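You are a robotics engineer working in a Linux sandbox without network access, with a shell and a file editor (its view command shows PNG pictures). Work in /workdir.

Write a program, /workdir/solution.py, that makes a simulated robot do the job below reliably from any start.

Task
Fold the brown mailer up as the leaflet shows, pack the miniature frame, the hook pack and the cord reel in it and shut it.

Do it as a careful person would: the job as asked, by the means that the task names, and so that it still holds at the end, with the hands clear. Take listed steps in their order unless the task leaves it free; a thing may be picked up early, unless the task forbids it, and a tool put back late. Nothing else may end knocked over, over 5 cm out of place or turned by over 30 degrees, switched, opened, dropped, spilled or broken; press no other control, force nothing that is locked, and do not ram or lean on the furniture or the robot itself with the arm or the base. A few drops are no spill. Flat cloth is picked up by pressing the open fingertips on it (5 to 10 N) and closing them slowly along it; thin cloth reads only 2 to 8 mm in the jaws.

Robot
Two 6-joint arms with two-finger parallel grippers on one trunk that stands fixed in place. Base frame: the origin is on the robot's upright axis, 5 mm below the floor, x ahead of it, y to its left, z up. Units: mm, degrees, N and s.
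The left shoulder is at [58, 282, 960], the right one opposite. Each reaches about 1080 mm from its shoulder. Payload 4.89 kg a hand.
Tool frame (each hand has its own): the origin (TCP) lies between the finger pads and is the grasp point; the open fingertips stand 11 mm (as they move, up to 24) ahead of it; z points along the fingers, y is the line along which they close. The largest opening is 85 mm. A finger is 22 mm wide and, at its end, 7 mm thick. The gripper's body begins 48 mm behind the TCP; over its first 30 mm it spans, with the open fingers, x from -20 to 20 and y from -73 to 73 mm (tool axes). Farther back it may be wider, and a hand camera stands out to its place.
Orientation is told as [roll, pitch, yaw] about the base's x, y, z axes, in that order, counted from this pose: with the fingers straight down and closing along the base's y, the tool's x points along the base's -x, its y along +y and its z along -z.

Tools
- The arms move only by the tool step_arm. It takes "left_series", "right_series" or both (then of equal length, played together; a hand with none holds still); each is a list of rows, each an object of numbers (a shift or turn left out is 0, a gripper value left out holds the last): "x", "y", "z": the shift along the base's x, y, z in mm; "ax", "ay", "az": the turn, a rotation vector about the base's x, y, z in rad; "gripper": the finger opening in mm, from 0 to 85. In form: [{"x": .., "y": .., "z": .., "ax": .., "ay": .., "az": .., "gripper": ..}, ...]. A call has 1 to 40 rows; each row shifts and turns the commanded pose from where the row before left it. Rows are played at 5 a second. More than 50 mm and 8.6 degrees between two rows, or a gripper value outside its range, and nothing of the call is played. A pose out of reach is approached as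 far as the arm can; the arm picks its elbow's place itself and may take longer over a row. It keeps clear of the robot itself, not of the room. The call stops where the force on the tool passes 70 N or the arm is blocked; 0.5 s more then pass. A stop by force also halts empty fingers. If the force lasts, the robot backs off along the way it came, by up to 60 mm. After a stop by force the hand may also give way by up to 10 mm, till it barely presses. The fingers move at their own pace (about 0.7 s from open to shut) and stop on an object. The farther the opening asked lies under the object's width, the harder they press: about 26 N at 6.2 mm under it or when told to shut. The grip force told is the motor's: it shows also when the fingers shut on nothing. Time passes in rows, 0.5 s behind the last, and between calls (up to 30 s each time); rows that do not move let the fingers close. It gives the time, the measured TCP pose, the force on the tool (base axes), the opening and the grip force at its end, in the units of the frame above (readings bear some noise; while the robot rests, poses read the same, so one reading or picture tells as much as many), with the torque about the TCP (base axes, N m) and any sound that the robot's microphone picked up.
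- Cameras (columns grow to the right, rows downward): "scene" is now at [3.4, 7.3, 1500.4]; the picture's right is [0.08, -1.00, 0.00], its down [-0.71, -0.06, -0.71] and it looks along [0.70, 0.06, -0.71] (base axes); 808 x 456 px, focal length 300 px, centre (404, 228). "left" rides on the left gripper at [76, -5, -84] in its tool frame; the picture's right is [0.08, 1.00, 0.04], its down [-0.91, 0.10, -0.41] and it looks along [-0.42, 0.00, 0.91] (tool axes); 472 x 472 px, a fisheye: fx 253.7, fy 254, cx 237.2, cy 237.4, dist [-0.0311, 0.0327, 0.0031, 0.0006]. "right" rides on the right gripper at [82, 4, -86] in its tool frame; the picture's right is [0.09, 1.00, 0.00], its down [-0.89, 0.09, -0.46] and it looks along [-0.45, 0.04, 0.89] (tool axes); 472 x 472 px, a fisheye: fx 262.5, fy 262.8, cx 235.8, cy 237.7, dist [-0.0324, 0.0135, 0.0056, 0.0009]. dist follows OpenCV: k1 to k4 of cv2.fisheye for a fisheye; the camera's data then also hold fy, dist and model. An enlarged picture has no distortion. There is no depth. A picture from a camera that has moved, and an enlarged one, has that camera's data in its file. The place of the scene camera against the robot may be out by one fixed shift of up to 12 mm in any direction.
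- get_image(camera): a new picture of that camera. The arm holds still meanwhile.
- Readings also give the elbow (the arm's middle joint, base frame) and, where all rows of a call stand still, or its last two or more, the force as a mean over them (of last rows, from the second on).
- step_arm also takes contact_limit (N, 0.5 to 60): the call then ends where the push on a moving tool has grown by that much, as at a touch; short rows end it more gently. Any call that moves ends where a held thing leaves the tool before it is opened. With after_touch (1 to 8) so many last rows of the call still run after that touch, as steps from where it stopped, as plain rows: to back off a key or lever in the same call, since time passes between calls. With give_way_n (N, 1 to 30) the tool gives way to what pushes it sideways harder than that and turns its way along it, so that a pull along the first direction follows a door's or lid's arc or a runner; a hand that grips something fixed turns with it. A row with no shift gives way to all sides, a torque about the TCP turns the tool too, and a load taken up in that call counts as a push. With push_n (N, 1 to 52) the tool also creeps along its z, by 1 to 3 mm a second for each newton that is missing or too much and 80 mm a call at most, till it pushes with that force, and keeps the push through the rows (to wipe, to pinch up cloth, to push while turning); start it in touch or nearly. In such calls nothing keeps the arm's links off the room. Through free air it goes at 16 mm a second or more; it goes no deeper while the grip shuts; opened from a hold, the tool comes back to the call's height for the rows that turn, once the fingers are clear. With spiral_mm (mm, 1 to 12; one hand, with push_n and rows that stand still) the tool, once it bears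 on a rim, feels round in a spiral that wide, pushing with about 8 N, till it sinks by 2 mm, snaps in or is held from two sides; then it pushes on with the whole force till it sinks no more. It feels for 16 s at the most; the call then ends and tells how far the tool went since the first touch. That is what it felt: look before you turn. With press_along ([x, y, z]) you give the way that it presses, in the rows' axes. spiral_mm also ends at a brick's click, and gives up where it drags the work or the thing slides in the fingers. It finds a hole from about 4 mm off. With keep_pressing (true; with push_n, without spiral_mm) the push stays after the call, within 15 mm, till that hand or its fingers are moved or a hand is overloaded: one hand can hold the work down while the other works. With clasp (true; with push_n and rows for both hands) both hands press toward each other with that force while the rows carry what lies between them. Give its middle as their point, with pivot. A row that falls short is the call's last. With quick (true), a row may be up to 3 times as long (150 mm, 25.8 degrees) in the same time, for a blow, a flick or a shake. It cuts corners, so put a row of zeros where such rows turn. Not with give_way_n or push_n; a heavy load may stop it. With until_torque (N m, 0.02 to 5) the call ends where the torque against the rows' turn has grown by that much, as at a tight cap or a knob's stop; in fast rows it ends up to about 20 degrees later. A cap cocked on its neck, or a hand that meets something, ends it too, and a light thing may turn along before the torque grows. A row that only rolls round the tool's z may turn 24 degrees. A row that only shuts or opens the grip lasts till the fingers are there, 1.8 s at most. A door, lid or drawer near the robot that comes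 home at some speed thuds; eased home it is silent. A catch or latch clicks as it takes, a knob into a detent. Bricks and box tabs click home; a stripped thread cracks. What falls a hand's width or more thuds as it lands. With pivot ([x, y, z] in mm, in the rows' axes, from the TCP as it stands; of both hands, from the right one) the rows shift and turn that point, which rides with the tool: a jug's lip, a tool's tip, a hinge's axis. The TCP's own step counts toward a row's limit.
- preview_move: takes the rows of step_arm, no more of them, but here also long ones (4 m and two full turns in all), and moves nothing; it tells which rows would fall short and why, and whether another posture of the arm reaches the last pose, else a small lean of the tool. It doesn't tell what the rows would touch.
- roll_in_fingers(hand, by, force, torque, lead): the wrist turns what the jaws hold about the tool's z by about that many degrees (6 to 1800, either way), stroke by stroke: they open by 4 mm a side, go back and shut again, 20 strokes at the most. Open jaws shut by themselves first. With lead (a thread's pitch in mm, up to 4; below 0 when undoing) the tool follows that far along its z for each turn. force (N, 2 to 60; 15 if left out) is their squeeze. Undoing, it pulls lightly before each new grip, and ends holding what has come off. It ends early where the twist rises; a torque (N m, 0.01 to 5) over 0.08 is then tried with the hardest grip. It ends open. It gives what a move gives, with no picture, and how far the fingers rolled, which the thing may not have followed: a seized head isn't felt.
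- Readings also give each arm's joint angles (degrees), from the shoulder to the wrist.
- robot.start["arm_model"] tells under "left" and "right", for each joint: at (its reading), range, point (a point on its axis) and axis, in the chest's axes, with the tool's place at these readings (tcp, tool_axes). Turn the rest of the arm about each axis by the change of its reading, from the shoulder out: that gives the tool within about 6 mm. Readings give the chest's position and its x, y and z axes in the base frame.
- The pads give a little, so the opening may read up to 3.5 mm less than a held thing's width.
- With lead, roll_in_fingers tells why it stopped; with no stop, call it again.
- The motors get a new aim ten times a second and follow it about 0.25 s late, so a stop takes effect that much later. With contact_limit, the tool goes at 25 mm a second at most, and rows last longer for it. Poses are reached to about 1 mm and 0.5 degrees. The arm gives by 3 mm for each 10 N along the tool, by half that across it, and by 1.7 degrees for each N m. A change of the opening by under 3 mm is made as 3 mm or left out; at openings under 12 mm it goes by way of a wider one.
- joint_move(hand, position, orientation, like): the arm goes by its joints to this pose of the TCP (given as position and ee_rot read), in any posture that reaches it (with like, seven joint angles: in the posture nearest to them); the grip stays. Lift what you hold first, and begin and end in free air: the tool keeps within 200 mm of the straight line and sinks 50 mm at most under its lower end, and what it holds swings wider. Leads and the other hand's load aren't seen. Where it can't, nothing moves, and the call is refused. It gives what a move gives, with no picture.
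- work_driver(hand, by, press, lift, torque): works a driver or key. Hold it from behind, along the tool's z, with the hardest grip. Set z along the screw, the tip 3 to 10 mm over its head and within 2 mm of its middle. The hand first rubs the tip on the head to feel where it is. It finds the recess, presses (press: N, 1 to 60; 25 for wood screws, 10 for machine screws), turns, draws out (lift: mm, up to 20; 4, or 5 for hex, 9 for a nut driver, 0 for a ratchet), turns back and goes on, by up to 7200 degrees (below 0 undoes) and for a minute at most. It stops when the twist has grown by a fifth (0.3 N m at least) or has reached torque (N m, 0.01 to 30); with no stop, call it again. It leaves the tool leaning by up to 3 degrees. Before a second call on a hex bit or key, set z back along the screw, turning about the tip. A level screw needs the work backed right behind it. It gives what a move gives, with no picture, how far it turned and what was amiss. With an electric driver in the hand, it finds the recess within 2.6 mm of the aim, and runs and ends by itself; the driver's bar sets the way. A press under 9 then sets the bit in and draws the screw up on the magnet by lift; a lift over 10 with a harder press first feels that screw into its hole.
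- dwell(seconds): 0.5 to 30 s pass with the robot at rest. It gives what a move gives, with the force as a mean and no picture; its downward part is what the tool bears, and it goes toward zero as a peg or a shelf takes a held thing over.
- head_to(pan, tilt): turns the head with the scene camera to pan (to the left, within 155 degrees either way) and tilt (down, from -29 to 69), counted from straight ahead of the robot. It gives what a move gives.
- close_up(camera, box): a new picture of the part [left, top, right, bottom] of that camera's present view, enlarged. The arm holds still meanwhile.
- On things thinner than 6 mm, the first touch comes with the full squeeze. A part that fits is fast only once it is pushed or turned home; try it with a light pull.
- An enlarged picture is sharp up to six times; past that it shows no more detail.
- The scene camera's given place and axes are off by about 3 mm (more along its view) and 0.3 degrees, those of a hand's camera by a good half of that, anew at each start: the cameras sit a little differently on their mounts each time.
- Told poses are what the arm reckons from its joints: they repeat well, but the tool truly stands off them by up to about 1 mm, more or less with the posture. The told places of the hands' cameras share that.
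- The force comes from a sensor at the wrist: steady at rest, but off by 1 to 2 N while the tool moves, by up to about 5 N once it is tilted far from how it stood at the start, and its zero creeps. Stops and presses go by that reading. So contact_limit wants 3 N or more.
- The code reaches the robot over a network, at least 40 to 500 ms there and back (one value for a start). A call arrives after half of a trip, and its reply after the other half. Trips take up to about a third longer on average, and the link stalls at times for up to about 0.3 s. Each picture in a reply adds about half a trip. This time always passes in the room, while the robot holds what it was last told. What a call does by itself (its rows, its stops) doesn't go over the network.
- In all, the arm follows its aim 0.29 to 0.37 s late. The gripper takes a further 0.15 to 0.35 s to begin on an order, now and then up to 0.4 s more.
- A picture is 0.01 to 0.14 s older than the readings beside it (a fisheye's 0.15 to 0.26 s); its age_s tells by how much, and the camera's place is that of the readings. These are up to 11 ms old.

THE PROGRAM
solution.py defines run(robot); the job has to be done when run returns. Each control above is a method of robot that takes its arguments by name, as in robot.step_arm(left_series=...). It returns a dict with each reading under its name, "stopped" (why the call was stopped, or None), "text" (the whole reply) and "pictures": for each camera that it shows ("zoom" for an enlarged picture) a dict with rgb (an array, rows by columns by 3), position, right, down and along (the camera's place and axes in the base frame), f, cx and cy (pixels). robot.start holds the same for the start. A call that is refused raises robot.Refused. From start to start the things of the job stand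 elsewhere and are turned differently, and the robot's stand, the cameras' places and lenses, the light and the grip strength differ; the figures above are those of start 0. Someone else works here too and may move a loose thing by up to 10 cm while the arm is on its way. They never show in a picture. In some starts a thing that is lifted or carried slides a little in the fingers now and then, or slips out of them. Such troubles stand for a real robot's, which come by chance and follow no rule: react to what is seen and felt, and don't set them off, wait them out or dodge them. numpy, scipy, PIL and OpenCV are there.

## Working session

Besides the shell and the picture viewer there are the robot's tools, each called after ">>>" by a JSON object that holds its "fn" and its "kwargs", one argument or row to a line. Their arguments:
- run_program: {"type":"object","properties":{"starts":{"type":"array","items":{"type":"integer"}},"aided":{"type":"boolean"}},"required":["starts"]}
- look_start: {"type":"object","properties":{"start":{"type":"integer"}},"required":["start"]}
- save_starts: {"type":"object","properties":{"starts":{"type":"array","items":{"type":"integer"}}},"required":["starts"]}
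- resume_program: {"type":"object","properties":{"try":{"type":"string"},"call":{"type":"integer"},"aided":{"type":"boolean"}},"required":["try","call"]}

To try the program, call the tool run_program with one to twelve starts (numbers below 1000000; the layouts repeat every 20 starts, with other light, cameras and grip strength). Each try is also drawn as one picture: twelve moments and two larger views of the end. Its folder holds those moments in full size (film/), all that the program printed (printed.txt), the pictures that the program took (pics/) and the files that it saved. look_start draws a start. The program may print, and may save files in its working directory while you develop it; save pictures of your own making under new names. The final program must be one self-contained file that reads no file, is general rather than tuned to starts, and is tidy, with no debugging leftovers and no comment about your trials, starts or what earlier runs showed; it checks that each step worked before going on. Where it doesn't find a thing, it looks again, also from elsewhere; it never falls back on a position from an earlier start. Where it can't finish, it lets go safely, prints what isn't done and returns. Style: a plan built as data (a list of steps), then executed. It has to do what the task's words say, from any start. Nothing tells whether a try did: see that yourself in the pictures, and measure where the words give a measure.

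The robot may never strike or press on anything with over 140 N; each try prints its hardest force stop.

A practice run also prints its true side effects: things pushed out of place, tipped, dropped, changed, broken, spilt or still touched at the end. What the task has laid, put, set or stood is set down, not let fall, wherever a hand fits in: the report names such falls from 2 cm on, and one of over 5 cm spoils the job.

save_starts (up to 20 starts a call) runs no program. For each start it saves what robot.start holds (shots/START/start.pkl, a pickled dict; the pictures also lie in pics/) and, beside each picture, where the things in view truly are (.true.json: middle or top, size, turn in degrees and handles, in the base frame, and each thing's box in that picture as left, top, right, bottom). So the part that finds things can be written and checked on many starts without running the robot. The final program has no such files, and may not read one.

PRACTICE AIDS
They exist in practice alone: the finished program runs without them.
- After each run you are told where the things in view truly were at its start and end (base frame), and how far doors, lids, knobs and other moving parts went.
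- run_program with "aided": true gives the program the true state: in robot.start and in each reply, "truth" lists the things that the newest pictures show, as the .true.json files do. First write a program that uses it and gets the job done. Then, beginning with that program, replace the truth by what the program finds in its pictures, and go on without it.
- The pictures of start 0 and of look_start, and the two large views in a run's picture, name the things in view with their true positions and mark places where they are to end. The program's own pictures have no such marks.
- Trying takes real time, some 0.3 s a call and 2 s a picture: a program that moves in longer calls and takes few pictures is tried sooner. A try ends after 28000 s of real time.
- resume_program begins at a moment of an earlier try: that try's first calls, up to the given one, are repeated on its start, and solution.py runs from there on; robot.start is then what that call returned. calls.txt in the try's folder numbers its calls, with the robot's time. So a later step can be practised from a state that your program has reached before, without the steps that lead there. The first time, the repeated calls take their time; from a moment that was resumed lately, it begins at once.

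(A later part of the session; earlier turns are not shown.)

```bash
cd /workdir && cat src/g_job.py src/f_plan.py
```

```text
TRIES = 3
DESK_HEIGHT = 745.0
LOOK_BACK, DRAW = 90.0, 75.0
POSE_STEPS = dict(x=4, y=4, yaw=2)

# How an item is taken: the hand, the camera's bearing from the item's length, the lean toward the camera,
# and the lane: low past the open lid's left (-1) or right (1), or over it (0).
Grasp = namedtuple("Grasp", "hand turn lean lane")


class Job(Folder):
    """Looks, packs, and carries the steps out with their checks."""

    def __init__(self, rig):
        super().__init__(rig)
        self.errors = {camera: (0,) * 6 for camera in ("scene", *HANDS)}
        self.tints, self.items, self.slots, self.desk = {}, {}, {}, None

    def views(self, *cameras):
        """New views, taken once the arms have come to rest."""
        self.rig.call("dwell", seconds=0.5)
        return [self.seen_by(camera, self.rig.call("get_image", camera=camera)["pictures"][camera]) for camera in cameras]

    def seen_by(self, camera, picture):
        if camera not in self.tints:
            self.tints[camera] = table_tint(np.asarray(picture["rgb"]))
        return View(picture, self.tints[camera], self.errors[camera])

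    def close_view(self, overview):
        """The scene camera's enlarged picture of the table round the mailer."""
        corners = overview.pixels(standing(self.mailer).point([(400 * cos(angle), 130 + 330 * sin(angle), 0) for angle in range(0, 360, 30)]))
        box = np.clip([corners.min(0), corners.max(0)], 0, overview.rgb.shape[1::-1]).astype(int).ravel().tolist()
        return self.seen_by("scene", self.rig.call("close_up", camera="scene", box=box)["pictures"]["zoom"])

    def park_pose(self, hand):
        arm = Arm(self.rig.robot.start, hand)
        return Pose(arm.base + (320, -40 * arm.side, 110), tool_axes(180), self.rig.aim[hand].grip)

    def go_both(self, paths):
        stopped = self.rig.move(paths)
        if stopped:
            raise Trouble(stopped)

    def gather(self, *working):
        """Brings the working hands to the mailer and the others out of the way."""
        self.go_both({hand: self.rest_pose(hand) if hand in working else self.park_pose(hand) for hand in HANDS})

    def overviews(self):
        """The scene camera's view as it is, then with the head turned other ways."""
        yield from self.views("scene")
        for pan, tilt in ((0, 55), (-30, 50), (30, 50), (0, 45)):
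            self.rig.call("head_to", pan=pan, tilt=tilt)
            yield from self.views("scene")

    def look_down(self, camera):
        """Both hands' views of the blank, with their cameras at that bearing."""
        middle = standing(self.mailer).point((0, 0, 190))
        self.go_both({hand: Pose(middle + (0, side, 0), tool_axes(camera), OPEN) for hand, side in zip(HANDS, (130, -130))})
        return self.views(*HANDS)

    def feel_table(self):
        above = self.own("left").pose((10, 0, CARD + 9), tool_axes(290))
        self.go_both({"left": raised(above, 100), "right": self.rest_pose("right")})
        self.go("left", above)
        self.press("left", 5, settle=10)
        self.mailer["z"] = self.rig.aim["left"].tip[2] - CARD
        self.lift_off("left")

    def survey(self):
        """Finds the blank, the table's height and edges, the cameras' errors, the items and what else stands by."""
        self.gather()
        for overview in self.overviews():
            self.mailer, match = find_blank(overview, DESK_HEIGHT)
            if match > 0.8:
                break
        else:
            raise Trouble("the flat mailer is nowhere to be seen")
        close = self.close_view(overview)
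        self.mailer, _ = fit_mailer(self.look_down(180), self.mailer, dict(x=16, y=16, z=8, yaw=4), 4)
        self.feel_table()
        left, right = zip(*(self.look_down(camera) for camera in (110, 180, 250)))
        self.mailer, _ = fit_mailer(left + right, self.mailer, POSE_STEPS, 2)
        if fit_mailer([overview], self.mailer, {}, 0)[1] < 0.85:
            raise Trouble("the mailer has been moved")
        self.mailer, self.errors = fit_cameras(dict(left=[*left], right=[*right], scene=[overview, close]), self.mailer)
        corner = find_corner(overview, self.mailer)
        self.desk = Desk(self.rig.robot.start, corner, find_obstacles(overview, corner))
        spotted = {name: self.spot(close, name, standing(self.mailer).point((0, 130, 0)), 420) for name in ITEMS}
        self.items = {name: item for name, item in spotted.items() if item}
        self.gather(*HANDS)

    def locate(self, guesses=()):
        """Fits the mailer's place, its back wall and its lid to new pictures from both hands, and returns these."""
        views = self.views(*HANDS)
        creases = dict(lid=8) if self.mailer.get("left inner") else dict(lid=8, back=8)
        self.mailer, _ = fit_mailer(views, self.mailer, dict(x=16, y=16, yaw=8, **creases), 3, guesses)
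        self.mailer = fit_edges(views, card_layers, mailer_shape, self.mailer, {**POSE_STEPS, **creases})
        return views

    def hover(self, hand, pose):
        """Goes to the pose and looks whether the mailer is still where it was."""
        self.go(hand, pose)
        known = standing(self.mailer)
        self.locate()
        self.expect(np.linalg.norm(known.origin - standing(self.mailer).origin) < 25, "the mailer has been moved")

    def spot(self, view, name, centre, radius):
        """The item's state if it shows within that radius, else None."""
        marks = np.arange(-radius - 60, radius + 61, 2.5)
        item, likeness = spot_item(view, name, grid_on(Frame((*centre[:2], self.mailer["z"]), np.eye(3)), marks, marks))
        return item if likeness > 0.12 else None

    def seek(self, name):
        """Looks for an item with the scene camera, then from above with each hand."""
        centre = standing(self.mailer).point((0, 130, 0))
        self.gather()
        item = self.spot(self.close_view(*self.views("scene")), name, centre, 450)
        for hand in () if item else HANDS:
            self.gather(hand)
            self.go(hand, self.own(hand).pose((150, 110, 270), tool_axes(290)))
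            item = self.spot(*self.views(hand), name, centre, 450)
            self.gather(hand)
            if item:
                break
        if not item:
            raise Trouble(f"the {name} is nowhere to be seen")
        return item

    def packed(self, name):
        """Whether new pictures show the item in the box."""
        seen = [self.spot(view, name, standing(self.mailer).origin, 70) for view in self.locate()]
        return any((abs(standing(self.mailer).local(standing(item).origin)[:2]) < (70, 45)).all() for item in seen if item)

    def slot(self, name, item):
        """Where an item is set down: the frame in the middle, the others to its right, the farther off one behind."""
        if name == "miniature frame":
            return vec(-6, 4)
        if not self.slots:
            far = max(("hook pack", "cord reel"), key=lambda other: self.items.get(other, item)["x"])
            self.slots = {other: other == far for other in ITEMS}
        length = item["width" if ITEMS[name].round else "length"]
        return vec(45.5 - item["width"] / 2, 50 - length / 2 if self.slots[name] else length / 2 - 45)

    def way_out(self, hand, pose):
        """Poses that lead an empty hand back along its fingers and, higher than the lid, to its rest."""
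        clear, above = backed(pose, 150), raised(self.rest_pose(hand), 70)._replace(grip=pose.grip)
        high = raised(clear, above.tip[2] - clear.tip[2])
        return [clear, high] + self.desk.arms[hand].turning(high, above) + [raised(above, -70)]

    def route(self, name, item, grasp):
        """The poses that carry an item from the grip on the table to the one in the box."""
        box, lean, side = standing(self.mailer), grasp.lean, grasp.lane
        height, bearing, camera = 4 + 11 * abs(sin(lean)), item["yaw"] + grasp.turn, 270 if lean > 0 else 90
        grip = Pose(standing(item).point((0, 0, height)), tool_axes(bearing, lean, bearing), item["width"] - 9)
        (x, y, _), (across, deep) = box.local(grip.tip), self.slot(name, item)
        if side:
            away = [(x, y, 40), (side * max(side * x, 190), min(y, 210), 40), (side * 210, min(y, 0), 40)]
            home = [(side * 175, -15, 40), (side * 140, -10, 68)]
        else:
            away = [(x, y, 40), box.local(backed(grip, 150).tip), (*box.local(backed(grip, 150).tip)[:2], 245)]
            home = [(across, -25, 245)]
        away = [grip._replace(tip=box.point(vec(0, 0, height) + tip)) for tip in away]
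        home = [box.pose(vec(0, 0, height) + tip, tool_axes(camera, lean, camera), grip.grip)
                for tip in home + [(across, -8, 68), (across, deep, 48), (across, deep, CARD)]]
        return [grip] + away + self.desk.arms[grasp.hand].turning(away[-1], home[0]) + home[1:]

    def danger(self, hand, poses, mailer):
        """The risk of one hand's move through the poses, near a tree of the mailer's points."""
        tracks = {hand: track([pose for leg in zip(poses, poses[1:]) for pose in between(*leg)]),
                  OTHER[hand]: track([self.park_pose(OTHER[hand])])}
        return risk(self.desk.margins(tracks, mailer))

    def surroundings(self, name):
        """Trees of the open lid's points, and of the whole mailer's together with the other items'."""
        mailer = filled(mailer_shape(self.mailer), 5)
        others = [face for other, state in self.items.items() if other != name for face in item_shape(other, state)]
        return cKDTree(mailer[mailer[:, 2] > self.mailer["z"] + 75]), cKDTree(np.vstack([mailer, *others]))

    def choose_grasp(self, name, item):
        """The least risk that a route into the box runs, and its grasp."""
        mailer, others = self.surroundings(name)

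        def cost(grasp):
            route = self.route(name, item, grasp)
            fingers = np.array([route[0].tip + side * (item["width"] / 2 + 12) * route[0].axes[:, 1] for side in (-1, 1)])
            near = min(others.query(fingers)[0].min(), self.desk.gap(fingers).min()) - 10
            wall = self.slot(name, item)[1] + HALF_Y - (11 + 47 * abs(sin(grasp.lean))) / cos(grasp.lean)
            overhang = max(0, 20 - self.desk.inside([pose.tip for pose in route]))
            return (self.danger(grasp.hand, self.way_out(grasp.hand, route[0])[::-1] + route, mailer)
                    + risk([8 * wall, 3 * near]) + abs(grasp.lean) / 200 + overhang / 200 + (0 if grasp.lane else 1))
        x, y, _ = standing(self.mailer).local(standing(item).origin)
        choices = product(HANDS, range(0, 360, 45 if ITEMS[name].round else 180), (8, 15, 22, 30, -12, -22, -32),
                          (-1, 0, 1) if y > 170 else (0, np.sign(x)))
        return min((cost(Grasp(*choice)), Grasp(*choice)) for choice in choices)

    def choose_draw(self, name, item):
        """The least risk of sliding an item toward a fingertip's arm and taking it there; the hand and its two poses."""
        mailer, others = self.surroundings(name)
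        top, options = standing(item).point((0, 0, ITEMS[name].height + 8)), []
        for toward in range(90, 271, 20):
            shift = DRAW * vec(cos(toward), sin(toward), 0)
            trail = top + np.outer((0.4, 0.7, 1), shift)
            free = min(others.query(trail)[0].min(), self.desk.gap(trail).min(), self.desk.inside(trail)) - item["width"] / 2
            if free < 5:
                continue
            after, _ = self.choose_grasp(name, {**item, "x": trail[-1, 0], "y": trail[-1, 1]})
            for hand, turn, lean in product(HANDS, range(90, 271, 45), (20, 35, 50)):
                first = Pose(top, tool_axes(toward + turn, lean, toward), 0.0)
                last = shifted(first, shift)
                poses = self.way_out(hand, first)[::-1] + [first, last] + self.way_out(hand, last)
                options.append((self.danger(hand, poses, mailer) + after / 2 + lean / 500, hand, first, last))
        return min(options, key=lambda option: option[0], default=(np.inf, None, None, None))

    def approach(self, name, hand, pose):
        """Brings a hand near its pose at an item, and from there finds the item's exact place."""
        known = self.items.pop(name)
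        self.gather(hand)
        self.locate()
        pose = pose._replace(grip=OPEN)
        self.go(hand, self.way_out(hand, pose)[::-1] + [backed(pose, LOOK_BACK)])
        view, = self.views(hand)
        item = self.spot(view, name, pose.tip, 130)
        if not item:
            raise Trouble(f"the {name} is not where it was seen")
        item["yaw"] = known["yaw"] + (item["yaw"] - known["yaw"] + 90) % 180 - 90
        sizes = dict(width=2) if ITEMS[name].round else dict(yaw=4, length=2, width=2)
        self.items[name] = item = fit_item(view, name, item, dict(x=2, y=2, **sizes))
        shift = standing(item).origin - standing(known).origin
        if np.linalg.norm(shift) > 25 or abs(item["yaw"] - known["yaw"]) > 20:
            raise Trouble(f"the {name} has been moved")
        return shift

    def draw_nearer(self, name, hand, first, last):
        shift = self.approach(name, hand, first)
        self.go(hand, [raised(shifted(first, shift), height) for height in (30, 30, 30, 6)], step=25)
        self.press(hand, 4)
        self.press(hand, 4, shifted(self.rig.aim[hand], last.tip - first.tip), settle=2, step=7)
        self.lift_off(hand, 20)
        self.items[name].update(zip("xy", last.tip + shift))
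        self.go(hand, self.way_out(hand, last))

    def within_grasp(self, name):
        """A safe grasp for an item; one that lies too far off or too close to something is first drawn nearer."""
        for _ in range(3):
            cost, grasp = self.choose_grasp(name, self.items[name])
            if cost < 0.9:
                return grasp
            draw_cost, *draw = self.choose_draw(name, self.items[name])
            if cost < min(draw_cost, 3):
                return grasp
            if draw_cost > cost:
                break
            self.draw_nearer(name, *draw)
        raise Trouble(f"the {name} cannot be reached without knocking something")

    def pack(self, name):
        if name not in self.items:
            self.gather(*HANDS)
            if self.packed(name):
                return
            self.items[name] = self.seek(name)
        grasp = self.within_grasp(name)
        hand = grasp.hand
        self.approach(name, hand, self.route(name, self.items[name], grasp)[0])
        item = self.items.pop(name)
        grip = self.route(name, item, grasp)[0]
        wide = grip._replace(grip=min(item["width"] + 18, OPEN))
        self.go(hand, backed(wide, 32))
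        if self.go(hand, wide, contact_limit=8):
            raise Trouble(f"the fingers met something on their way round the {name}")
        self.go(hand, grip, settle=3)
        self.expect_width(hand, item["width"] - 7, item["width"] + 5)
        item["width"] = self.rig.width(hand) + 1
        *way, down = (pose._replace(grip=grip.grip) for pose in self.route(name, item, grasp)[1:])
        self.go(hand, way[:-1], step=25, holding=True)
        self.expect_width(hand, item["width"] - 4, item["width"] + 4)
        self.set_down(hand, way[-1], down)
        self.go(hand, raised(self.rig.aim[hand], 26), step=10)
        if name == "miniature frame":
            self.push_aside(hand, down, item["width"])
        self.go(hand, [raised(self.rig.aim[hand], 40), backed(down._replace(grip=self.rig.aim[hand].grip), 120)])
        self.go(hand, self.desk.arms[hand].turning(self.rig.aim[hand], self.rest_pose(hand)))
        self.expect(self.packed(name), f"the {name} is not seen in the box")

    def set_down(self, hand, inside, down):
        """Lowers what is held till it bears on the floor, going round a wall that it meets, and lets go."""
        if self.go(hand, [inside, raised(down, 24)], step=10, holding=True, contact_limit=6):
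            down = down._replace(tip=standing(self.mailer).point(standing(self.mailer).local(down.tip) * (1, 0, 1)))
            self.go(hand, [raised(self.rig.aim[hand], 10), raised(down, 68)], holding=True)
        self.go(hand, raised(down, -1), step=2, contact_limit=4)
        free = self.rig.aim[hand]._replace(grip=self.rig.width(hand) + 7)
        self.go(hand, shifted(free, 1.5 * standing(self.mailer).axes[:, 0]), settle=3)

    def push_aside(self, hand, down, width):
        """Slides what was set down in the middle toward the left wall, where open jaws would not fit."""
        box = standing(self.mailer)
        beside = shifted(down._replace(grip=0), (width / 2 + 14) * box.axes[:, 0])
        pushed = shifted(beside, (width - 56.5 - box.local(beside.tip)[0]) * box.axes[:, 0])
        self.go(hand, raised(beside, 28), settle=3)
        self.go(hand, [beside, pushed, shifted(pushed, 6 * box.axes[:, 0])], step=6)

    def shows_done(self, step):
        """Whether new pictures show the step's folds."""
        views = self.locate([{crease: angle} for crease in step.least for angle in range(-30, 91, 15)])
        return (all(self.mailer[crease] >= angle for crease, angle in step.least.items())
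                and evidence(views, {**self.mailer, **{crease: step.leaves[crease] for crease in step.miss}}, {**self.mailer, **step.miss}) > -0.08)

    def withdraw(self):
        """Takes both hands off the work, the holding one last; an item still held is set down first."""
        for hand in sorted(HANDS, key=lambda hand: bool(self.held) and hand == self.held.hand):
            self.rig.aim[hand] = pose = self.rig.pose(hand)
            if self.held and hand == self.held.hand:
                self.release(self.held)
            elif min(np.linalg.norm(pose.tip - idle.tip) for idle in (self.rest_pose(hand), self.park_pose(hand))) > 40:
                if not self.held and pose.grip > 20 and self.rig.state[hand + "_finger_force"] > 8:
                    self.rig.move({hand: raised(pose, self.mailer["z"] + 3 - pose.tip[2])}, step=4, contact_limit=5)
                self.rig.move({hand: self.rig.aim[hand]._replace(grip=min(pose.grip + 14, OPEN))}, settle=3)
                self.go(hand, self.way_out(hand, backed(self.rig.aim[hand], -90)), step=25)

    def carry_out(self, step):
        """Tries a step till it has worked; tells whether it has."""
        before = {crease: self.mailer.get(crease, 0) for crease in step.miss}
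        for attempt in range(TRIES):
            try:
                if self.change_hold(step.hold) and step.hold:
                    self.locate()
                if not step.hand:
                    getattr(self, step.action)(*step.arguments)
                elif not (attempt and step.least and self.shows_done(step)):
                    self.perform(step)
                    self.expect(self.shows_done(step), "the pictures do not show the fold")
                return True
            except (Trouble, self.rig.robot.Refused) as trouble:
                print(f"Trying to {step.goal}: {trouble}")
                self.mailer.update(before)
                self.withdraw()
        return False


def back_steps(hand, place):
    hold = Hold("press_floor_front", OTHER[hand], place)
    return [Step("lift the back wall", hold, hand, "raise_back", (), {"back": 55, "lid": 12}, least={"back": 30}),
            Step("set the back wall upright", hold, hand, "set_back", (),
                 {"back": 88, "lid": -18, "left back ear": -37, "right back ear": -37}, least={"back": 74})]


def front_steps(hand, place):
    hold = Hold("press_floor_side", OTHER[hand], place)
    return [Step("fold the front wall up", hold, hand, "raise_front", (), {"front": 78}, {"front": 15})]


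def ear_steps(hand, place):
    hold = Hold("pinch_front", OTHER[hand], place)
    return [Step(f"fold the {ear} in", hold, hand, "fold_ear", (end,), {ear: 94}, {ear: miss}, look=look)
            for ear, end, miss, look in ((f"{hand} front ear", -1, 0, 380), (f"{hand} back ear", 1, -37, 255))]


def side_steps(hand, place):
    hold = Hold("pinch_front", OTHER[hand], place)
    walls = [f"{hand} {wall}" for wall in ("outer", "top", "inner")]
    return [Step(f"fold the {hand} outer wall up", hold, hand, "raise_side", (), {walls[0]: 50}, {walls[0]: 0}),
            Step(f"lock the {hand} inner wall", hold, hand, "roll_side", (), dict.fromkeys(walls, 90), dict.fromkeys(walls, 52))]


def tray_steps(hand, place):
    square = Step("square the back wall", Hold("pinch_front", OTHER[hand], place), hand, "square_back", (), {"back": 90}, least={"back": 80})
    return ear_steps(OTHER[hand], place) + ear_steps(hand, place) + [square] + side_steps(hand, place) + side_steps(OTHER[hand], place)


def packing_steps():
    return [Step(f"pack the {name}", None, None, "pack", (name,)) for name in ITEMS]


def lid_steps(hand):
    hold = Hold("press_side", OTHER[hand], None)
    wings = [Step(f"fold the {side} wing in", Hold("pinch_lid", OTHER[side], None), side, "fold_wing", (),
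                  {f"{side} wing": 95}, {f"{side} wing": 0}) for side in (hand, OTHER[hand])]
    return wings + [Step("fold the tuck in", hold, hand, "fold_tuck", (), {"tuck": 62, "lid": -31}, {"tuck": 0}),
                    Step("shut the lid", hold, hand, "shut_lid", (), {"lid": 90, "tuck": 90}, {"tuck": 55}, {"lid": 83})]


def best_place(desk, items, steps_for, source, places):
    """The working hand and the place for the mailer that leave these steps the most room, for the least sliding."""
    def detour(frame):
        place, start = place_of(frame), place_of(source)
        margins = [100.0]
        for share in (0.35, 0.7, 1.0):
            passing = standing({"z": 0, **{key: start[key] + share * (place[key] - start[key]) for key in place}})
            margins += [(abs(passing.local((item["x"], item["y"], 0))[:2] - (0, 10)) - (205, 70)).max() - item["length"] / 2
                        for item in items.values()]
        cramped = max(0, 210 - desk.corner.local(frame.origin)[0])
        return (risk(margins) / 4 + cramped / 400 + np.linalg.norm(frame.origin - source.origin) / 1500
                + abs(place["yaw"] - start["yaw"]) / 1000)

    options = []
    for hand in HANDS:
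        tracks = Rehearsal(steps_for(hand, dict(x=0, y=0, yaw=0))).tracks
        for frame in places:
            placed = {side: (frame.point(tcp), frame.axes @ axes) for side, (tcp, axes) in tracks.items()}
            options.append((risk(desk.margins(placed)) + detour(frame), hand, place_of(frame)))
    if not options:
        raise Trouble("the table has no room to fold the mailer")
    return min(options, key=lambda option: option[0])[1:]


def make_plan(desk, mailer, items):
    """The list of steps. The front wall is lifted from below, so it has to jut over the table's edge for that."""
    start = standing(mailer)
    inward = desk.corner.axes[:, 1] @ start.axes
    jutting = []
    for across in range(-100, 61, 20):
        lip = max(desk.corner.local(start.point((across + side, -HALF_Y - WALL, 0)))[1] for side in (-37, 37))
        jutting += [start.moved((across, -(lip + jut) / inward[1], 0)) for jut in (25, 38)]
    jutting = [frame for frame in jutting if desk.inside(frame.point([(-70, 15, 0), (70, 15, 0)])) > 20]
    front = best_place(desk, items, front_steps, start, jutting)
    at_edge = standing({**mailer, **front[1]})
    drawn = [frame for frame in (start.moved((0, -draw, 0)) for draw in range(0, 160, 10)) if desk.inside(frame.origin) > 45]
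    back = best_place(desk, {}, back_steps, at_edge, drawn)
    turned = [Frame(at_edge.origin + desk.corner.axes @ vec(along, deep, 0), desk.corner.axes @ spin("z", turn))
              for along in range(-140, 81, 30) for deep in range(30, 141, 25) for turn in range(-50, 41, 10)]
    turned = [frame for frame in turned if desk.inside(frame.point(PANELS[0].outline)) > 20]
    tray = best_place(desk, items, lambda hand, place: tray_steps("left", place) + lid_steps(hand), at_edge, turned)
    return back_steps(*back) + front_steps(*front) + tray_steps("left", tray[1]) + packing_steps() + lid_steps(tray[0])
```

```bash
cd /workdir && cat src/a_geometry.py src/b_rig.py src/d_folds.py
```

```text
import re
from collections import namedtuple
from itertools import product

import cv2
import numpy as np
from scipy.ndimage import distance_transform_edt
from scipy.optimize import least_squares
from scipy.spatial import cKDTree
from scipy.spatial.transform import Rotation

HANDS = ("left", "right")
DOWN = np.diag([-1.0, 1.0, -1.0])
OPEN = 85.0

# A hand's pose: the point midway between the fingertips, the tool's axes and the opening.
Pose = namedtuple("Pose", "tip axes grip")


def vec(*values):
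    return np.array(values, float)


def sin(degrees):
    return np.sin(np.radians(degrees))


def cos(degrees):
    return np.cos(np.radians(degrees))


def spin(axis, degrees):
    """The rotation about an axis, given as "x", "y", "z" or a unit vector."""
    if isinstance(axis, str):
        axis = np.eye(3)["xyz".index(axis)]
    return cv2.Rodrigues(np.radians(degrees) * np.asarray(axis, float))[0]


def tool_axes(camera, lean=0.0, toward=0.0):
    """Fingers down with the camera at one bearing, then the hand leant toward another."""
    return spin((-sin(toward), cos(toward), 0), lean) @ spin("z", camera - 180) @ DOWN


def finger_reach(grip):
    """How far the fingertips stand ahead of the TCP at an opening."""
    return np.sqrt(57.5 ** 2 - (grip / 2 - 5.5) ** 2) - 33.0


def tcp_of(pose):
    return pose.tip - pose.axes[:, 2] * finger_reach(pose.grip)


class Frame:
    """Axes at a place in the base frame; they may be mirrored, which mirrors a motion."""

    def __init__(self, origin, axes):
        self.origin, self.axes = np.asarray(origin, float), axes

    def point(self, local):
        return self.origin + np.asarray(local, float) @ self.axes.T

    def local(self, point):
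        return (np.asarray(point, float) - self.origin) @ self.axes

    def pose(self, tip, axes, grip=0.0):
        handed = np.diag([1.0, np.sign(np.linalg.det(self.axes)), 1.0])
        return Pose(self.point(tip), self.axes @ axes @ handed, float(grip))

    def moved(self, shift=(0, 0, 0), turn=0.0):
        return Frame(self.point(shift), self.axes @ spin("z", turn))

    def side(self, sign):
        return Frame(self.origin, self.axes @ np.diag([sign, 1.0, 1.0]))


class Trouble(Exception):
    """A step cannot go on as planned."""


class Rig:
    """Moves the hands along lists of poses and keeps the newest readings."""

    def __init__(self, robot):
        self.robot = robot
        self.state, self.clicks = dict(robot.start), 0
        self.aim = {hand: self.pose(hand) for hand in HANDS}

    def call(self, control, **arguments):
        reply = getattr(self.robot, control)(**arguments)
        self.state.update(reply)
        self.clicks += sum(line.count("click") for line in reply["text"].splitlines() if line.startswith("heard"))
        return reply

    def width(self, hand):
        return float(np.clip(self.state[hand + "_width"], 0, OPEN))

    def force(self, hand):
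        return vec(*self.state[hand + "_contact_force"])

    def pose(self, hand, grip=None):
        """The measured pose, with the tip reckoned for the measured or a given opening."""
        grip = self.width(hand) if grip is None else grip
        axes = Rotation.from_euler("xyz", self.state[hand + "_ee_rot"], degrees=True).as_matrix() @ DOWN
        return Pose(self.state[hand + "_position"] + axes[:, 2] * finger_reach(grip), axes, grip)

    def rows(self, paths, step, turn):
        """The rows that lead the hands through their poses together, and which pose each row heads for."""
        series, heading = {hand: [] for hand in paths}, []
        at = {hand: self.aim[hand] for hand in paths}
        for index, poses in enumerate(zip(*paths.values())):
            goals = dict(zip(paths, poses))
            changes = {hand: np.r_[tcp_of(goal) - tcp_of(at[hand]),
                                   Rotation.from_matrix(goal.axes @ at[hand].axes.T).as_rotvec()]
                       for hand, goal in goals.items()}
            count = 1 + int(max(max(np.linalg.norm(change[:3]) / step, np.degrees(np.linalg.norm(change[3:])) / turn)
                                for change in changes.values()))
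            for hand, change in changes.items():
                row = dict(zip(("x", "y", "z", "ax", "ay", "az"), (change / count).tolist()))
                grip = {"gripper": goals[hand].grip} if goals[hand].grip != at[hand].grip else {}
                series[hand] += [{**row, **grip}] + [row] * (count - 1)
            heading += [index] * count
            at = goals
        return series, heading

    def move(self, paths, step=45.0, turn=8.0, settle=0, holding=False, **options):
        """Plays {hand: pose or poses}; returns why it was stopped, or None.

        Unless the hand is meant to be holding something, it goes on when card slides out from between its fingers.
        """
        paths = {hand: [path] if isinstance(path, Pose) else path for hand, path in paths.items()}
        paths = {hand: path + path[-1:] * settle for hand, path in paths.items()}
        series, heading = self.rows(paths, step, turn)
        for first in range(0, len(heading), 40):
            reply = self.call("step_arm", **{hand + "_series": rows[first:first + 40] for hand, rows in series.items()}, **options)
            stopped = "out of reach" if "out of reach" in reply["text"] else reply["stopped"]
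            if stopped:
                break
        row = re.search(r"in row (\d+)", stopped or "")
        reached = heading[:first + (int(row[1]) if row else 40)][-1]
        for hand, path in paths.items():
            self.aim[hand] = path[reached]
        for hand in HANDS if stopped else paths if "push_n" in options else ():
            self.aim[hand] = self.pose(hand, self.aim[hand].grip)
        if stopped and "left the tool" in stopped and not holding:
            return self.move({hand: path[reached:] for hand, path in paths.items()}, step, turn, **options)
        return stopped


def chain(lengths, angles, offset=CARD / 2):
    """The end of hinged panels that lie toward -y of a crease along x, offset toward their outside."""
    point, slope = vec(0, 0, CARD / 2), 0.0
    for length, angle in zip(lengths, angles):
        slope += angle
        point += length * vec(0, -cos(slope), sin(slope))
    return point - offset * vec(0, sin(slope), cos(slope))


class Scoop:
    """Poses that bring a corner of the outer finger's pad to a flap, in the frame of its crease."""

    def __init__(self, crease, camera):
        self.crease, self.camera = crease, camera

    def __call__(self, point, roll, lean, yaw=0.0, grip=OPEN, corner=-11.0):
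        turn = spin("x", lean) @ spin("y", roll) @ spin("z", yaw)
        return self.crease.pose(point - turn @ vec(corner, -grip / 2, 0), turn @ tool_axes(self.camera), grip)


def shifted(pose, shift):
    return pose._replace(tip=pose.tip + shift)


def raised(pose, height):
    return shifted(pose, vec(0, 0, height))


def backed(pose, distance):
    return shifted(pose, -distance * pose.axes[:, 2])


OTHER = {"left": "right", "right": "left"}

# How a hand keeps the mailer still, and where it takes it first.
Hold = namedtuple("Hold", "way hand place")
# What the other hand does meanwhile, and the crease angles that this leaves. Afterwards its camera, at the bearing
# "look", must not show the angles of a miss, and the measured creases must have their least angles.
Step = namedtuple("Step", "goal hold hand action arguments leaves miss least look", defaults=({}, {}, {}, 255))


class Folder:
    """The moves that hold and fold the mailer, laid out in its own frame."""

    def __init__(self, rig):
        self.rig, self.held = rig, None
        self.mailer = dict(x=0.0, y=0.0, z=0.0, yaw=0.0)

    def own(self, hand):
        """The mailer's frame, mirrored so that +x is the side of this hand."""
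        return standing(self.mailer).side(1 if hand == "right" else -1)

    def go(self, hand, path, **options):
        stopped = self.rig.move({hand: path}, **options)
        if stopped and ("contact_limit" not in options or "left the tool" in stopped or "reach" in stopped):
            raise Trouble(stopped)
        return stopped

    def rest_pose(self, hand, camera=255):
        return self.own(hand).pose((165, 20 * sin(camera) - 20, 175), tool_axes(camera, 10, 0), self.rig.aim[hand].grip)

    def feel(self, hand, direction, force, distance):
        """Goes on in small steps till that force opposes the hand, friction from below aside; returns the force."""
        unloaded = self.rig.force(hand)
        for _ in np.arange(0, distance, 1.2):
            self.go(hand, shifted(self.rig.aim[hand], 1.2 * direction), settle=3)
            load = self.rig.force(hand) - unloaded
            if -load @ direction - max(load[2], 0) * (direction[2] >= 0) > force:
                return -load @ direction
        raise Trouble("nothing was felt where the card should be")

    def expect(self, condition, complaint):
        if not condition:
            raise Trouble(complaint)

    def expect_width(self, hand, least, most):
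        width = self.rig.width(hand)
        self.expect(least <= width <= most, f"the {hand} jaws read {width:.0f} mm, not {least:.0f} to {most:.0f}")

    def press(self, hand, force, path=None, settle=7, **options):
        self.go(hand, path or self.rig.aim[hand], settle=settle, push_n=force, press_along=[0, 0, -1], **options)

    def perform(self, step):
        getattr(self, step.action)(step.hand, *step.arguments)
        self.go(step.hand, self.rest_pose(step.hand, step.look))
        self.mailer.update(step.leaves)

    def change_hold(self, hold):
        """Lets go of another hold and takes this one; tells whether it is new."""
        if hold == self.held:
            return False
        if self.held:
            self.release(self.held)
        self.held = hold
        if hold:
            getattr(self, hold.way)(hold.hand, hold.place)
        return True

    def release(self, hold):
        self.held = None
        self.press(hold.hand, 2)
        if hold.way.startswith("pinch"):
            clear = raised(self.rig.aim[hold.hand], 2.5)
            self.go(hold.hand, [clear, clear._replace(grip=40)], settle=3)
        self.lift_off(hold.hand)
        self.go(hold.hand, self.rest_pose(hold.hand))

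    def lift_off(self, hand, height=100):
        self.go(hand, raised(self.rig.aim[hand], height), step=25)
        self.rig.aim[hand] = self.rig.pose(hand, self.rig.aim[hand].grip)

    def hover(self, hand, pose):
        """Goes to a pose from which the mailer is about to be taken."""
        self.go(hand, pose)

    def drag(self, hand, tip, axes, place, force):
        """Sets the fingertips on the card, slides it to the place and keeps it pressed there."""
        self.hover(hand, raised(self.own(hand).pose(tip, axes), 100))
        self.go(hand, self.own(hand).pose(tip, axes))
        shift = vec(place["x"] - self.mailer["x"], place["y"] - self.mailer["y"], 0)
        if np.linalg.norm(shift) > 5:
            self.press(hand, 12, settle=5)
            start, slack = self.rig.aim[hand], 4 * shift / np.linalg.norm(shift)
            self.press(hand, 12, [shifted(start, shift + slack), shifted(start, shift)], settle=2, step=6)
            self.mailer.update(x=place["x"], y=place["y"])
        self.press(hand, force, keep_pressing=True)

    def press_floor_front(self, hand, place):
        self.drag(hand, (0, -25, 9), tool_axes(0, 32, 270), place, 36)

    def press_floor_side(self, hand, place):
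        self.drag(hand, (30, 8, 9), tool_axes(270, 20, 0), place, 35)

    def handle(self, hand, tilt=0.0):
        pivot = self.own(hand).moved((HALF_X, 0, 0))
        pivot = Frame(pivot.origin, pivot.axes @ spin("y", tilt))
        return pivot.pose((39 - HALF_X, -HALF_Y, 8), tool_axes(0, 18, 0))

    def pinch_front(self, hand, place):
        self.hover(hand, raised(self.handle(hand), 100)._replace(grip=54))
        self.go(hand, self.handle(hand)._replace(grip=54))
        self.go(hand, self.handle(hand), settle=4)
        self.expect_width(hand, 1.5, 6)
        self.mailer.update(place, front=90)
        self.go(hand, self.handle(hand), step=10, turn=4)
        self.press(hand, 30, keep_pressing=True)

    def lid_slope(self):
        """How far the lid leans toward the front from upright."""
        return self.mailer["back"] + self.mailer.get("lid", -20) - 90

    def lid_crease(self, hand):
        """The lid's crease, with the upright lid at 90 degrees and +x toward this hand's side."""
        return self.own(hand).moved((0, HALF_Y, WALL), 180).side(-1)

    def on_tuck(self, hand, lid, tuck, depth, across=0.0, lean=0.0, grip=0.0):
        point = chain((LID, TUCK - depth), (90 + lid, tuck), 0) + (across, 0, 0)
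        return self.lid_crease(hand).pose(point, spin("x", -lid - tuck) @ tool_axes(0, lean, 0), grip)

    def astride_tuck(self, hand, depth, across):
        """Comes down over the tuck's edge and shuts the fingers that deep on the card."""
        lid = self.lid_slope()
        self.go(hand, [raised(self.rest_pose(hand), 80), self.on_tuck(hand, lid, -lid, -35, across, 15, OPEN),
                       self.on_tuck(hand, lid, 10, 30, across, 15, OPEN)])
        self.go(hand, [self.on_tuck(hand, lid, 0, reach, across, 15, 14) for reach in (30, 30, 30, 30, depth)], step=12)
        self.go(hand, self.on_tuck(hand, lid, 0, depth, across, 15), settle=3)
        self.expect_width(hand, 1.5, 6)

    def pinch_lid(self, hand, place):
        self.hover(hand, self.rest_pose(hand))
        self.astride_tuck(hand, 62, -20)
        self.press(hand, 8, keep_pressing=True)

    def press_side(self, hand, place):
        pose = vec(86, 0, WALL + CARD + 4) + 20 * vec(cos(38), 0, -sin(38)), tool_axes(270, 38, 0), 40
        self.hover(hand, backed(self.own(hand).pose(*pose), 80))
        self.go(hand, self.own(hand).pose(*pose))
        self.press(hand, 25, keep_pressing=True)

    def lift_tuck(self, hand, crease):
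        """Presses a pad against the tuck's edge and rolls it up; returns the scoop for the edge as felt."""
        length = WALL + LID + TUCK
        above = Scoop(crease, 0)(vec(0, -length - 6, 4), 0, 3, -5)
        self.go(hand, [raised(above, 90), above], settle=3)
        bearing = self.feel(hand, vec(0, 0, -1), 1.5, 10)
        self.go(hand, shifted(self.rig.aim[hand], crease.axes @ vec(0, 2, bearing / 2.5)), settle=3)
        push = self.feel(hand, crease.axes[:, 1], 2.5, 14)
        scoop = Scoop(Frame(crease.point((0, -6 - (push - 3.5) / 2, 4)) + self.rig.aim[hand].tip - above.tip, crease.axes), 0)
        stages = [(3.4, 0, 6, 3, -5), (6.7, 0, 16, 6, -4), (10, 0.8, 25, 10, -2), (16, 1.2, 25, 15, 0), (25, 2, 25, 20, 0)]
        self.go(hand, [scoop(chain([length + give], [np.degrees(np.arcsin(lift / length))]), *turn)
                       for lift, give, *turn in stages], turn=4)
        return scoop

    def raise_back(self, hand):
        rig = self.rig
        crease = self.own(hand).side(-1).moved((0, HALF_Y, 0), 180)
        scoop = self.lift_tuck(hand, crease)
        self.go(hand, [scoop(chain((WALL, LID, TUCK + 2), (min(10, 0.7 * lid), lid, 4)), 25, min(40, 20 + lid / 2))
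                       for lid in (10, 20, 30, 40, 50)], step=15)
        self.go(hand, [scoop(chain((WALL, LID, TUCK - depth), (10, 50, 2)), roll, 40, grip=grip)
                       for roll, depth, grip in ((12, 10, OPEN), (0, 20, OPEN), (0, 20, 60), (0, 20, 35), (0, 20, 15), (0, 20, 0))],
                step=8, settle=4)
        self.expect_width(hand, 1.5, 6)
        outward = rig.aim[hand].tip - crease.point((0, 0, CARD / 2))
        self.feel(hand, outward / np.linalg.norm(outward), 5, 18)
        _, y, z = crease.local(rig.aim[hand].tip)
        slope = np.degrees(np.arctan2(z - CARD / 2, -y))

        def carried(angle):
            return crease.pose(chain([np.hypot(y, z - CARD / 2) + 2], [angle], 0) + (11, 0, 0),
                               spin("x", 90 - min(angle, 98)) @ tool_axes(0))
        self.go(hand, [carried(angle) for angle in np.linspace(slope, 112, 8)], step=15, settle=18, holding=True)
        self.go(hand, [carried(angle) for angle in (98, 85)], step=20)
        free = carried(85)._replace(grip=50)
        self.go(hand, [free, free, free, backed(free, 70)], step=20)
        self.go(hand, self.beside_lid(hand))

    def beside_lid(self, hand):
        return self.own(hand).pose((170, 40, 250), tool_axes(340))

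    def set_back(self, hand):
        """Pushes the lid on from behind, then bends the back wall far over, so that it springs back to upright."""
        crease = self.own(hand).side(-1).moved((0, HALF_Y, 0), 180)

        def behind(angle, radius, lean=30):
            return crease.pose(chain([radius], [angle], CARD / 2 + 8 * min(1, abs(150 - angle) / 50)), spin("x", lean) @ tool_axes(0))
        start = min(self.mailer["back"] + 0.75 * self.mailer.get("lid", 0) - 16, 55)
        self.go(hand, [self.beside_lid(hand), raised(behind(start, 225, 10), 60), behind(start, 225, 15), behind(start, 190, 22)])
        self.go(hand, [behind(angle, 190) for angle in (60, 72, 85, 100)] + [behind(100, 42)], step=15)
        self.go(hand, [behind(angle, 42) for angle in np.linspace(112, 170, 6)], step=5, settle=25)
        self.go(hand, [behind(120, 42), behind(90, 42, 35), behind(75, 42, 35), behind(70, 120, 25), behind(70, 260, 10)], step=25)
        self.go(hand, self.beside_lid(hand))

    def raise_front(self, hand):
        scoop = Scoop(self.own(hand).moved((26, -HALF_Y, 0)), 180)

        def on_edge(angle, radius):
            return backed(scoop(chain([radius], [angle]), 0, 27, grip=60, corner=0), -14)

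        def on_face(angle, offset=CARD / 2):
            return scoop(chain([38], [angle], offset), 0, 30, grip=60, corner=0)
        self.go(hand, [raised(on_edge(0, WALL + 15), 100), on_edge(0, WALL + 15)])
        self.go(hand, [on_edge(angle, WALL - 2) for angle in (0, 15, 30, 45, 60)], step=6)
        self.go(hand, [on_face(angle) for angle in np.linspace(75, 142, 5)], step=6, settle=20)
        self.go(hand, [on_face(110), on_face(85), on_face(70, 8), backed(on_face(70, 8), 70)], step=20)

    def fold_ear(self, hand, end):
        side = self.own(hand)
        hinge = Frame(side.point((EAR_X, HALF_Y * end, 0)), side.axes @ np.diag([1.0, -end, 1.0]))
        axes = tool_axes(270, 40, 12) if end < 0 else tool_axes(90, 42, 30)

        def beside(angle, radius, height):
            normal = vec(sin(angle), -cos(angle), 0)
            offset = 11 * abs(normal @ axes[:, 0]) + 9 * abs(normal @ axes[:, 1]) + CARD / 2
            return hinge.pose(vec(radius * cos(angle), radius * sin(angle), height) + offset * normal, axes)
        halfway = self.rest_pose(hand, 300 + 40 * end)
        self.go(hand, [halfway, hinge.pose((80, 50, 85), axes), hinge.pose((80, -55, 70), axes), hinge.pose((38, -55, 30), axes)])
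        stages = [(-25, 48, 28), (0, 48, 28), (20, 47, 24), (40, 45, 19), (60, 43, 14), (80, 42, 11), (100, 42, 11), (120, 42, 11), (140, 42, 11), (165, 42, 11)]
        self.go(hand, [beside(*stage) for stage in stages], step=8, settle=25)
        self.go(hand, [beside(145, 40, 11), beside(125, 37, 11), beside(100, 35, 11), raised(beside(95, 35, 11), 70)], step=15)
        self.go(hand, halfway)

    def square_back(self, hand):
        side = self.own(hand)
        axes = tool_axes(270, 40, 0)
        self.go(hand, [side.pose(tip, axes) for tip in ((160, 0, 105), (160, 120, 105), (112, 120, 105))])
        self.go(hand, [side.pose(tip, axes) for tip in ((112, 70, 105), (112, 95, 105), (160, 95, 105))], step=10)

    def raise_side(self, hand):
        holder = OTHER[hand]
        scoop = Scoop(self.own(hand).moved((HALF_X, 11, 0), 90).side(-1), 0)
        length = WALL + WALL_TOP + INNER
        outside, under = (scoop(vec(0, -reach, 12), 0, 45) for reach in (length + 20, length - 14))
        self.go(hand, [raised(outside, 90), outside])
        self.press(holder, 2)
        self.go(holder, raised(self.handle(holder, 7), 2), turn=2)
        self.go(hand, under)
        self.go(holder, raised(self.handle(holder), -1), turn=2)
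        self.press(holder, 30, keep_pressing=True)
        self.go(hand, [scoop(chain([length - 12], [angle], CARD / 2 + 10 * max(0, 1 - angle / 35)), 0, 45)
                       for angle in (15, 25, 35, 45, 55)], step=15)
        self.go(hand, [scoop(chain([radius], [angle]), 0, 42)
                       for angle, radius in ((72, 90), (85, 70), (90, 44), (93, 44))], step=12, settle=20)
        self.go(hand, [scoop(chain([radius], [angle]), 0, 42) for angle, radius in ((85, 70), (70, 100), (60, 125), (60, 140))], step=20)

    def roll_side(self, hand):
        crease = self.own(hand).moved((HALF_X, 0, 0), 90).side(-1)

        def inner_pad(outer, top, inner, radius, lean, grip, offset=CARD / 2):
            point = chain((WALL, WALL_TOP, radius), (outer, top, inner), offset)
            return crease.pose(point - spin("x", lean) @ vec(0, grip / 2, 0), spin("x", lean) @ tool_axes(0), grip)
        start = inner_pad(42, 5, 0, 40, 40, 0, 12)
        self.go(hand, [raised(start, 70), start])
        stages = [(70, 8, 5, 40, 40, 0, 9), (85, 20, 10, 38, 30, 0, 9), (88, 40, 15, 36, 20, 50, 7), (88, 65, 20, 34, 15, 58, 3),
                  (90, 80, 30, 34, 10, 52), (90, 85, 40, 34, 6, 43), (90, 90, 52, 36, -3, 36)]
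        self.go(hand, [inner_pad(*stage) for stage in stages for _ in range(3)], step=8)
        self.seat_tabs(hand)

    def seat_tabs(self, hand):
        """Squeezes the double wall and rocks the jaws, which lifts the tabs over the floor and lets them into their slots."""
        side = self.own(hand)

        def astride(lean, gap, grip=0, depth=32):
            rim = vec(HALF_X + CARD / 2, 0, WALL + CARD)
            return side.pose(rim + spin("y", -lean) @ vec(-gap / 2, 0, -depth), tool_axes(270, lean, 180), grip)
        clicks = self.rig.clicks
        self.go(hand, astride(11, 36, 36), step=4, turn=3)
        for lean in (11, 7, 3, 0):
            self.go(hand, astride(lean, 13 + 0.8 * lean), step=3, turn=2, settle=3)
            if self.rig.width(hand) < 10.5 + 32 * sin(lean):
                break
        for lean in (14, 18, 22):
            self.go(hand, astride(lean, 9 + 0.62 * lean, depth=32 + lean / 4), step=3, turn=3, settle=2)
        self.go(hand, [astride(22, 24, 38)] * 3 + [astride(0, 10, 38)])
        top = side.pose((EAR_X - 2, 0, WALL + CARD + 4), tool_axes(270))
        self.go(hand, [raised(top, 8)._replace(grip=38), raised(top, 8)], settle=2)
        self.go(hand, top)
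        self.press(hand, 25, settle=12)
        self.lift_off(hand)
        self.expect(self.rig.clicks > clicks, "the tabs did not click home")

    def fold_wing(self, hand):
        crease = self.lid_crease(hand)
        lid = Frame(crease.point((WING_X, 0, CARD / 2)), crease.axes @ spin("x", -self.lid_slope()))
        axes = spin("x", -10) @ tool_axes(90, 45, 25)

        def beside(angle, gap=0.0):
            normal = vec(sin(angle), -cos(angle), 0)
            offset = 11 * abs(normal @ axes[:, 0]) + 9 * abs(normal @ axes[:, 1]) + CARD / 2 + gap
            return lid.pose(vec(36 * cos(angle), 36 * sin(angle), 66) + offset * normal, axes)
        self.go(hand, [self.rest_pose(hand, 320), lid.pose((90, 40, 80), axes), lid.pose((85, -28, 70), axes), beside(0, 14)])
        self.go(hand, [beside(angle) for angle in np.linspace(0, 167, 9)], step=8, settle=25)
        self.go(hand, [beside(140), beside(110), beside(80), beside(70, 40)], step=15)
        self.go(hand, self.rest_pose(hand, 320))

    def fold_tuck(self, hand):
        self.astride_tuck(hand, 41, 15)

        def bent(share):
            return self.on_tuck(hand, self.lid_slope() * (1 - share) - 60 * share, 112 * share, 41, 15, 15)
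        self.go(hand, [bent(share) for share in np.linspace(0.1, 1, 10)], step=10, settle=22, holding=True)
        self.go(hand, [bent(share) for share in (0.85, 0.7, 0.55)], step=15)
        free = self.rig.aim[hand]._replace(grip=50)
        self.go(hand, [free, free, free, backed(free, 70), raised(backed(free, 70), 30)], step=20)

    def shut_lid(self, hand):
        crease = self.lid_crease(hand)

        def on_lid(lid, lean, grip=0.0, offset=CARD / 2):
            turn = spin("x", lean)
            return crease.pose(chain([LID - 25], [90 + lid], offset) + turn @ vec(0, grip / 2, 0), turn @ tool_axes(0), grip)

        def astride(lid, tuck):
            _, y, z = chain((LID, 20), (90 + lid, tuck)) - chain([LID - 25], [90 + lid], 4)
            return on_lid(lid, np.degrees(np.arctan2(z, y)), np.hypot(y, z), 4)
        start = shifted(on_lid(-55, 15, 0, 14), -45 * crease.axes[:, 1])
        self.go(hand, [self.beside_lid(hand), raised(start, 140), start])
        self.go(hand, [on_lid(-25, 40, 0, 10), on_lid(0, 40, 0, 9)], step=12)
        self.go(hand, [on_lid(lid, 38, 0, CARD / 2 + 8 * abs(sin(52 - lid))) for lid in (15, 30, 45, 58)], step=8)
        self.go(hand, [on_lid(58, 38, grip, 3) for grip in (14, 14, 28, 28, 42, 42)])
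        for lid, tuck in ((58, 60), (58, 85), (58, 102), (58, 118), (66, 118), (75, 116)):
            self.go(hand, astride(lid, tuck), step=6, turn=4, settle=2)
        for lid, lean, grip in ((76, 10, 40), (80, 0, 50), (85, 0, 50), (90, 0, 50), (92, 0, 50)):
            self.go(hand, on_lid(lid, -lean, grip), step=5, settle=2)
        self.go(hand, raised(self.rig.aim[hand], 70))
```

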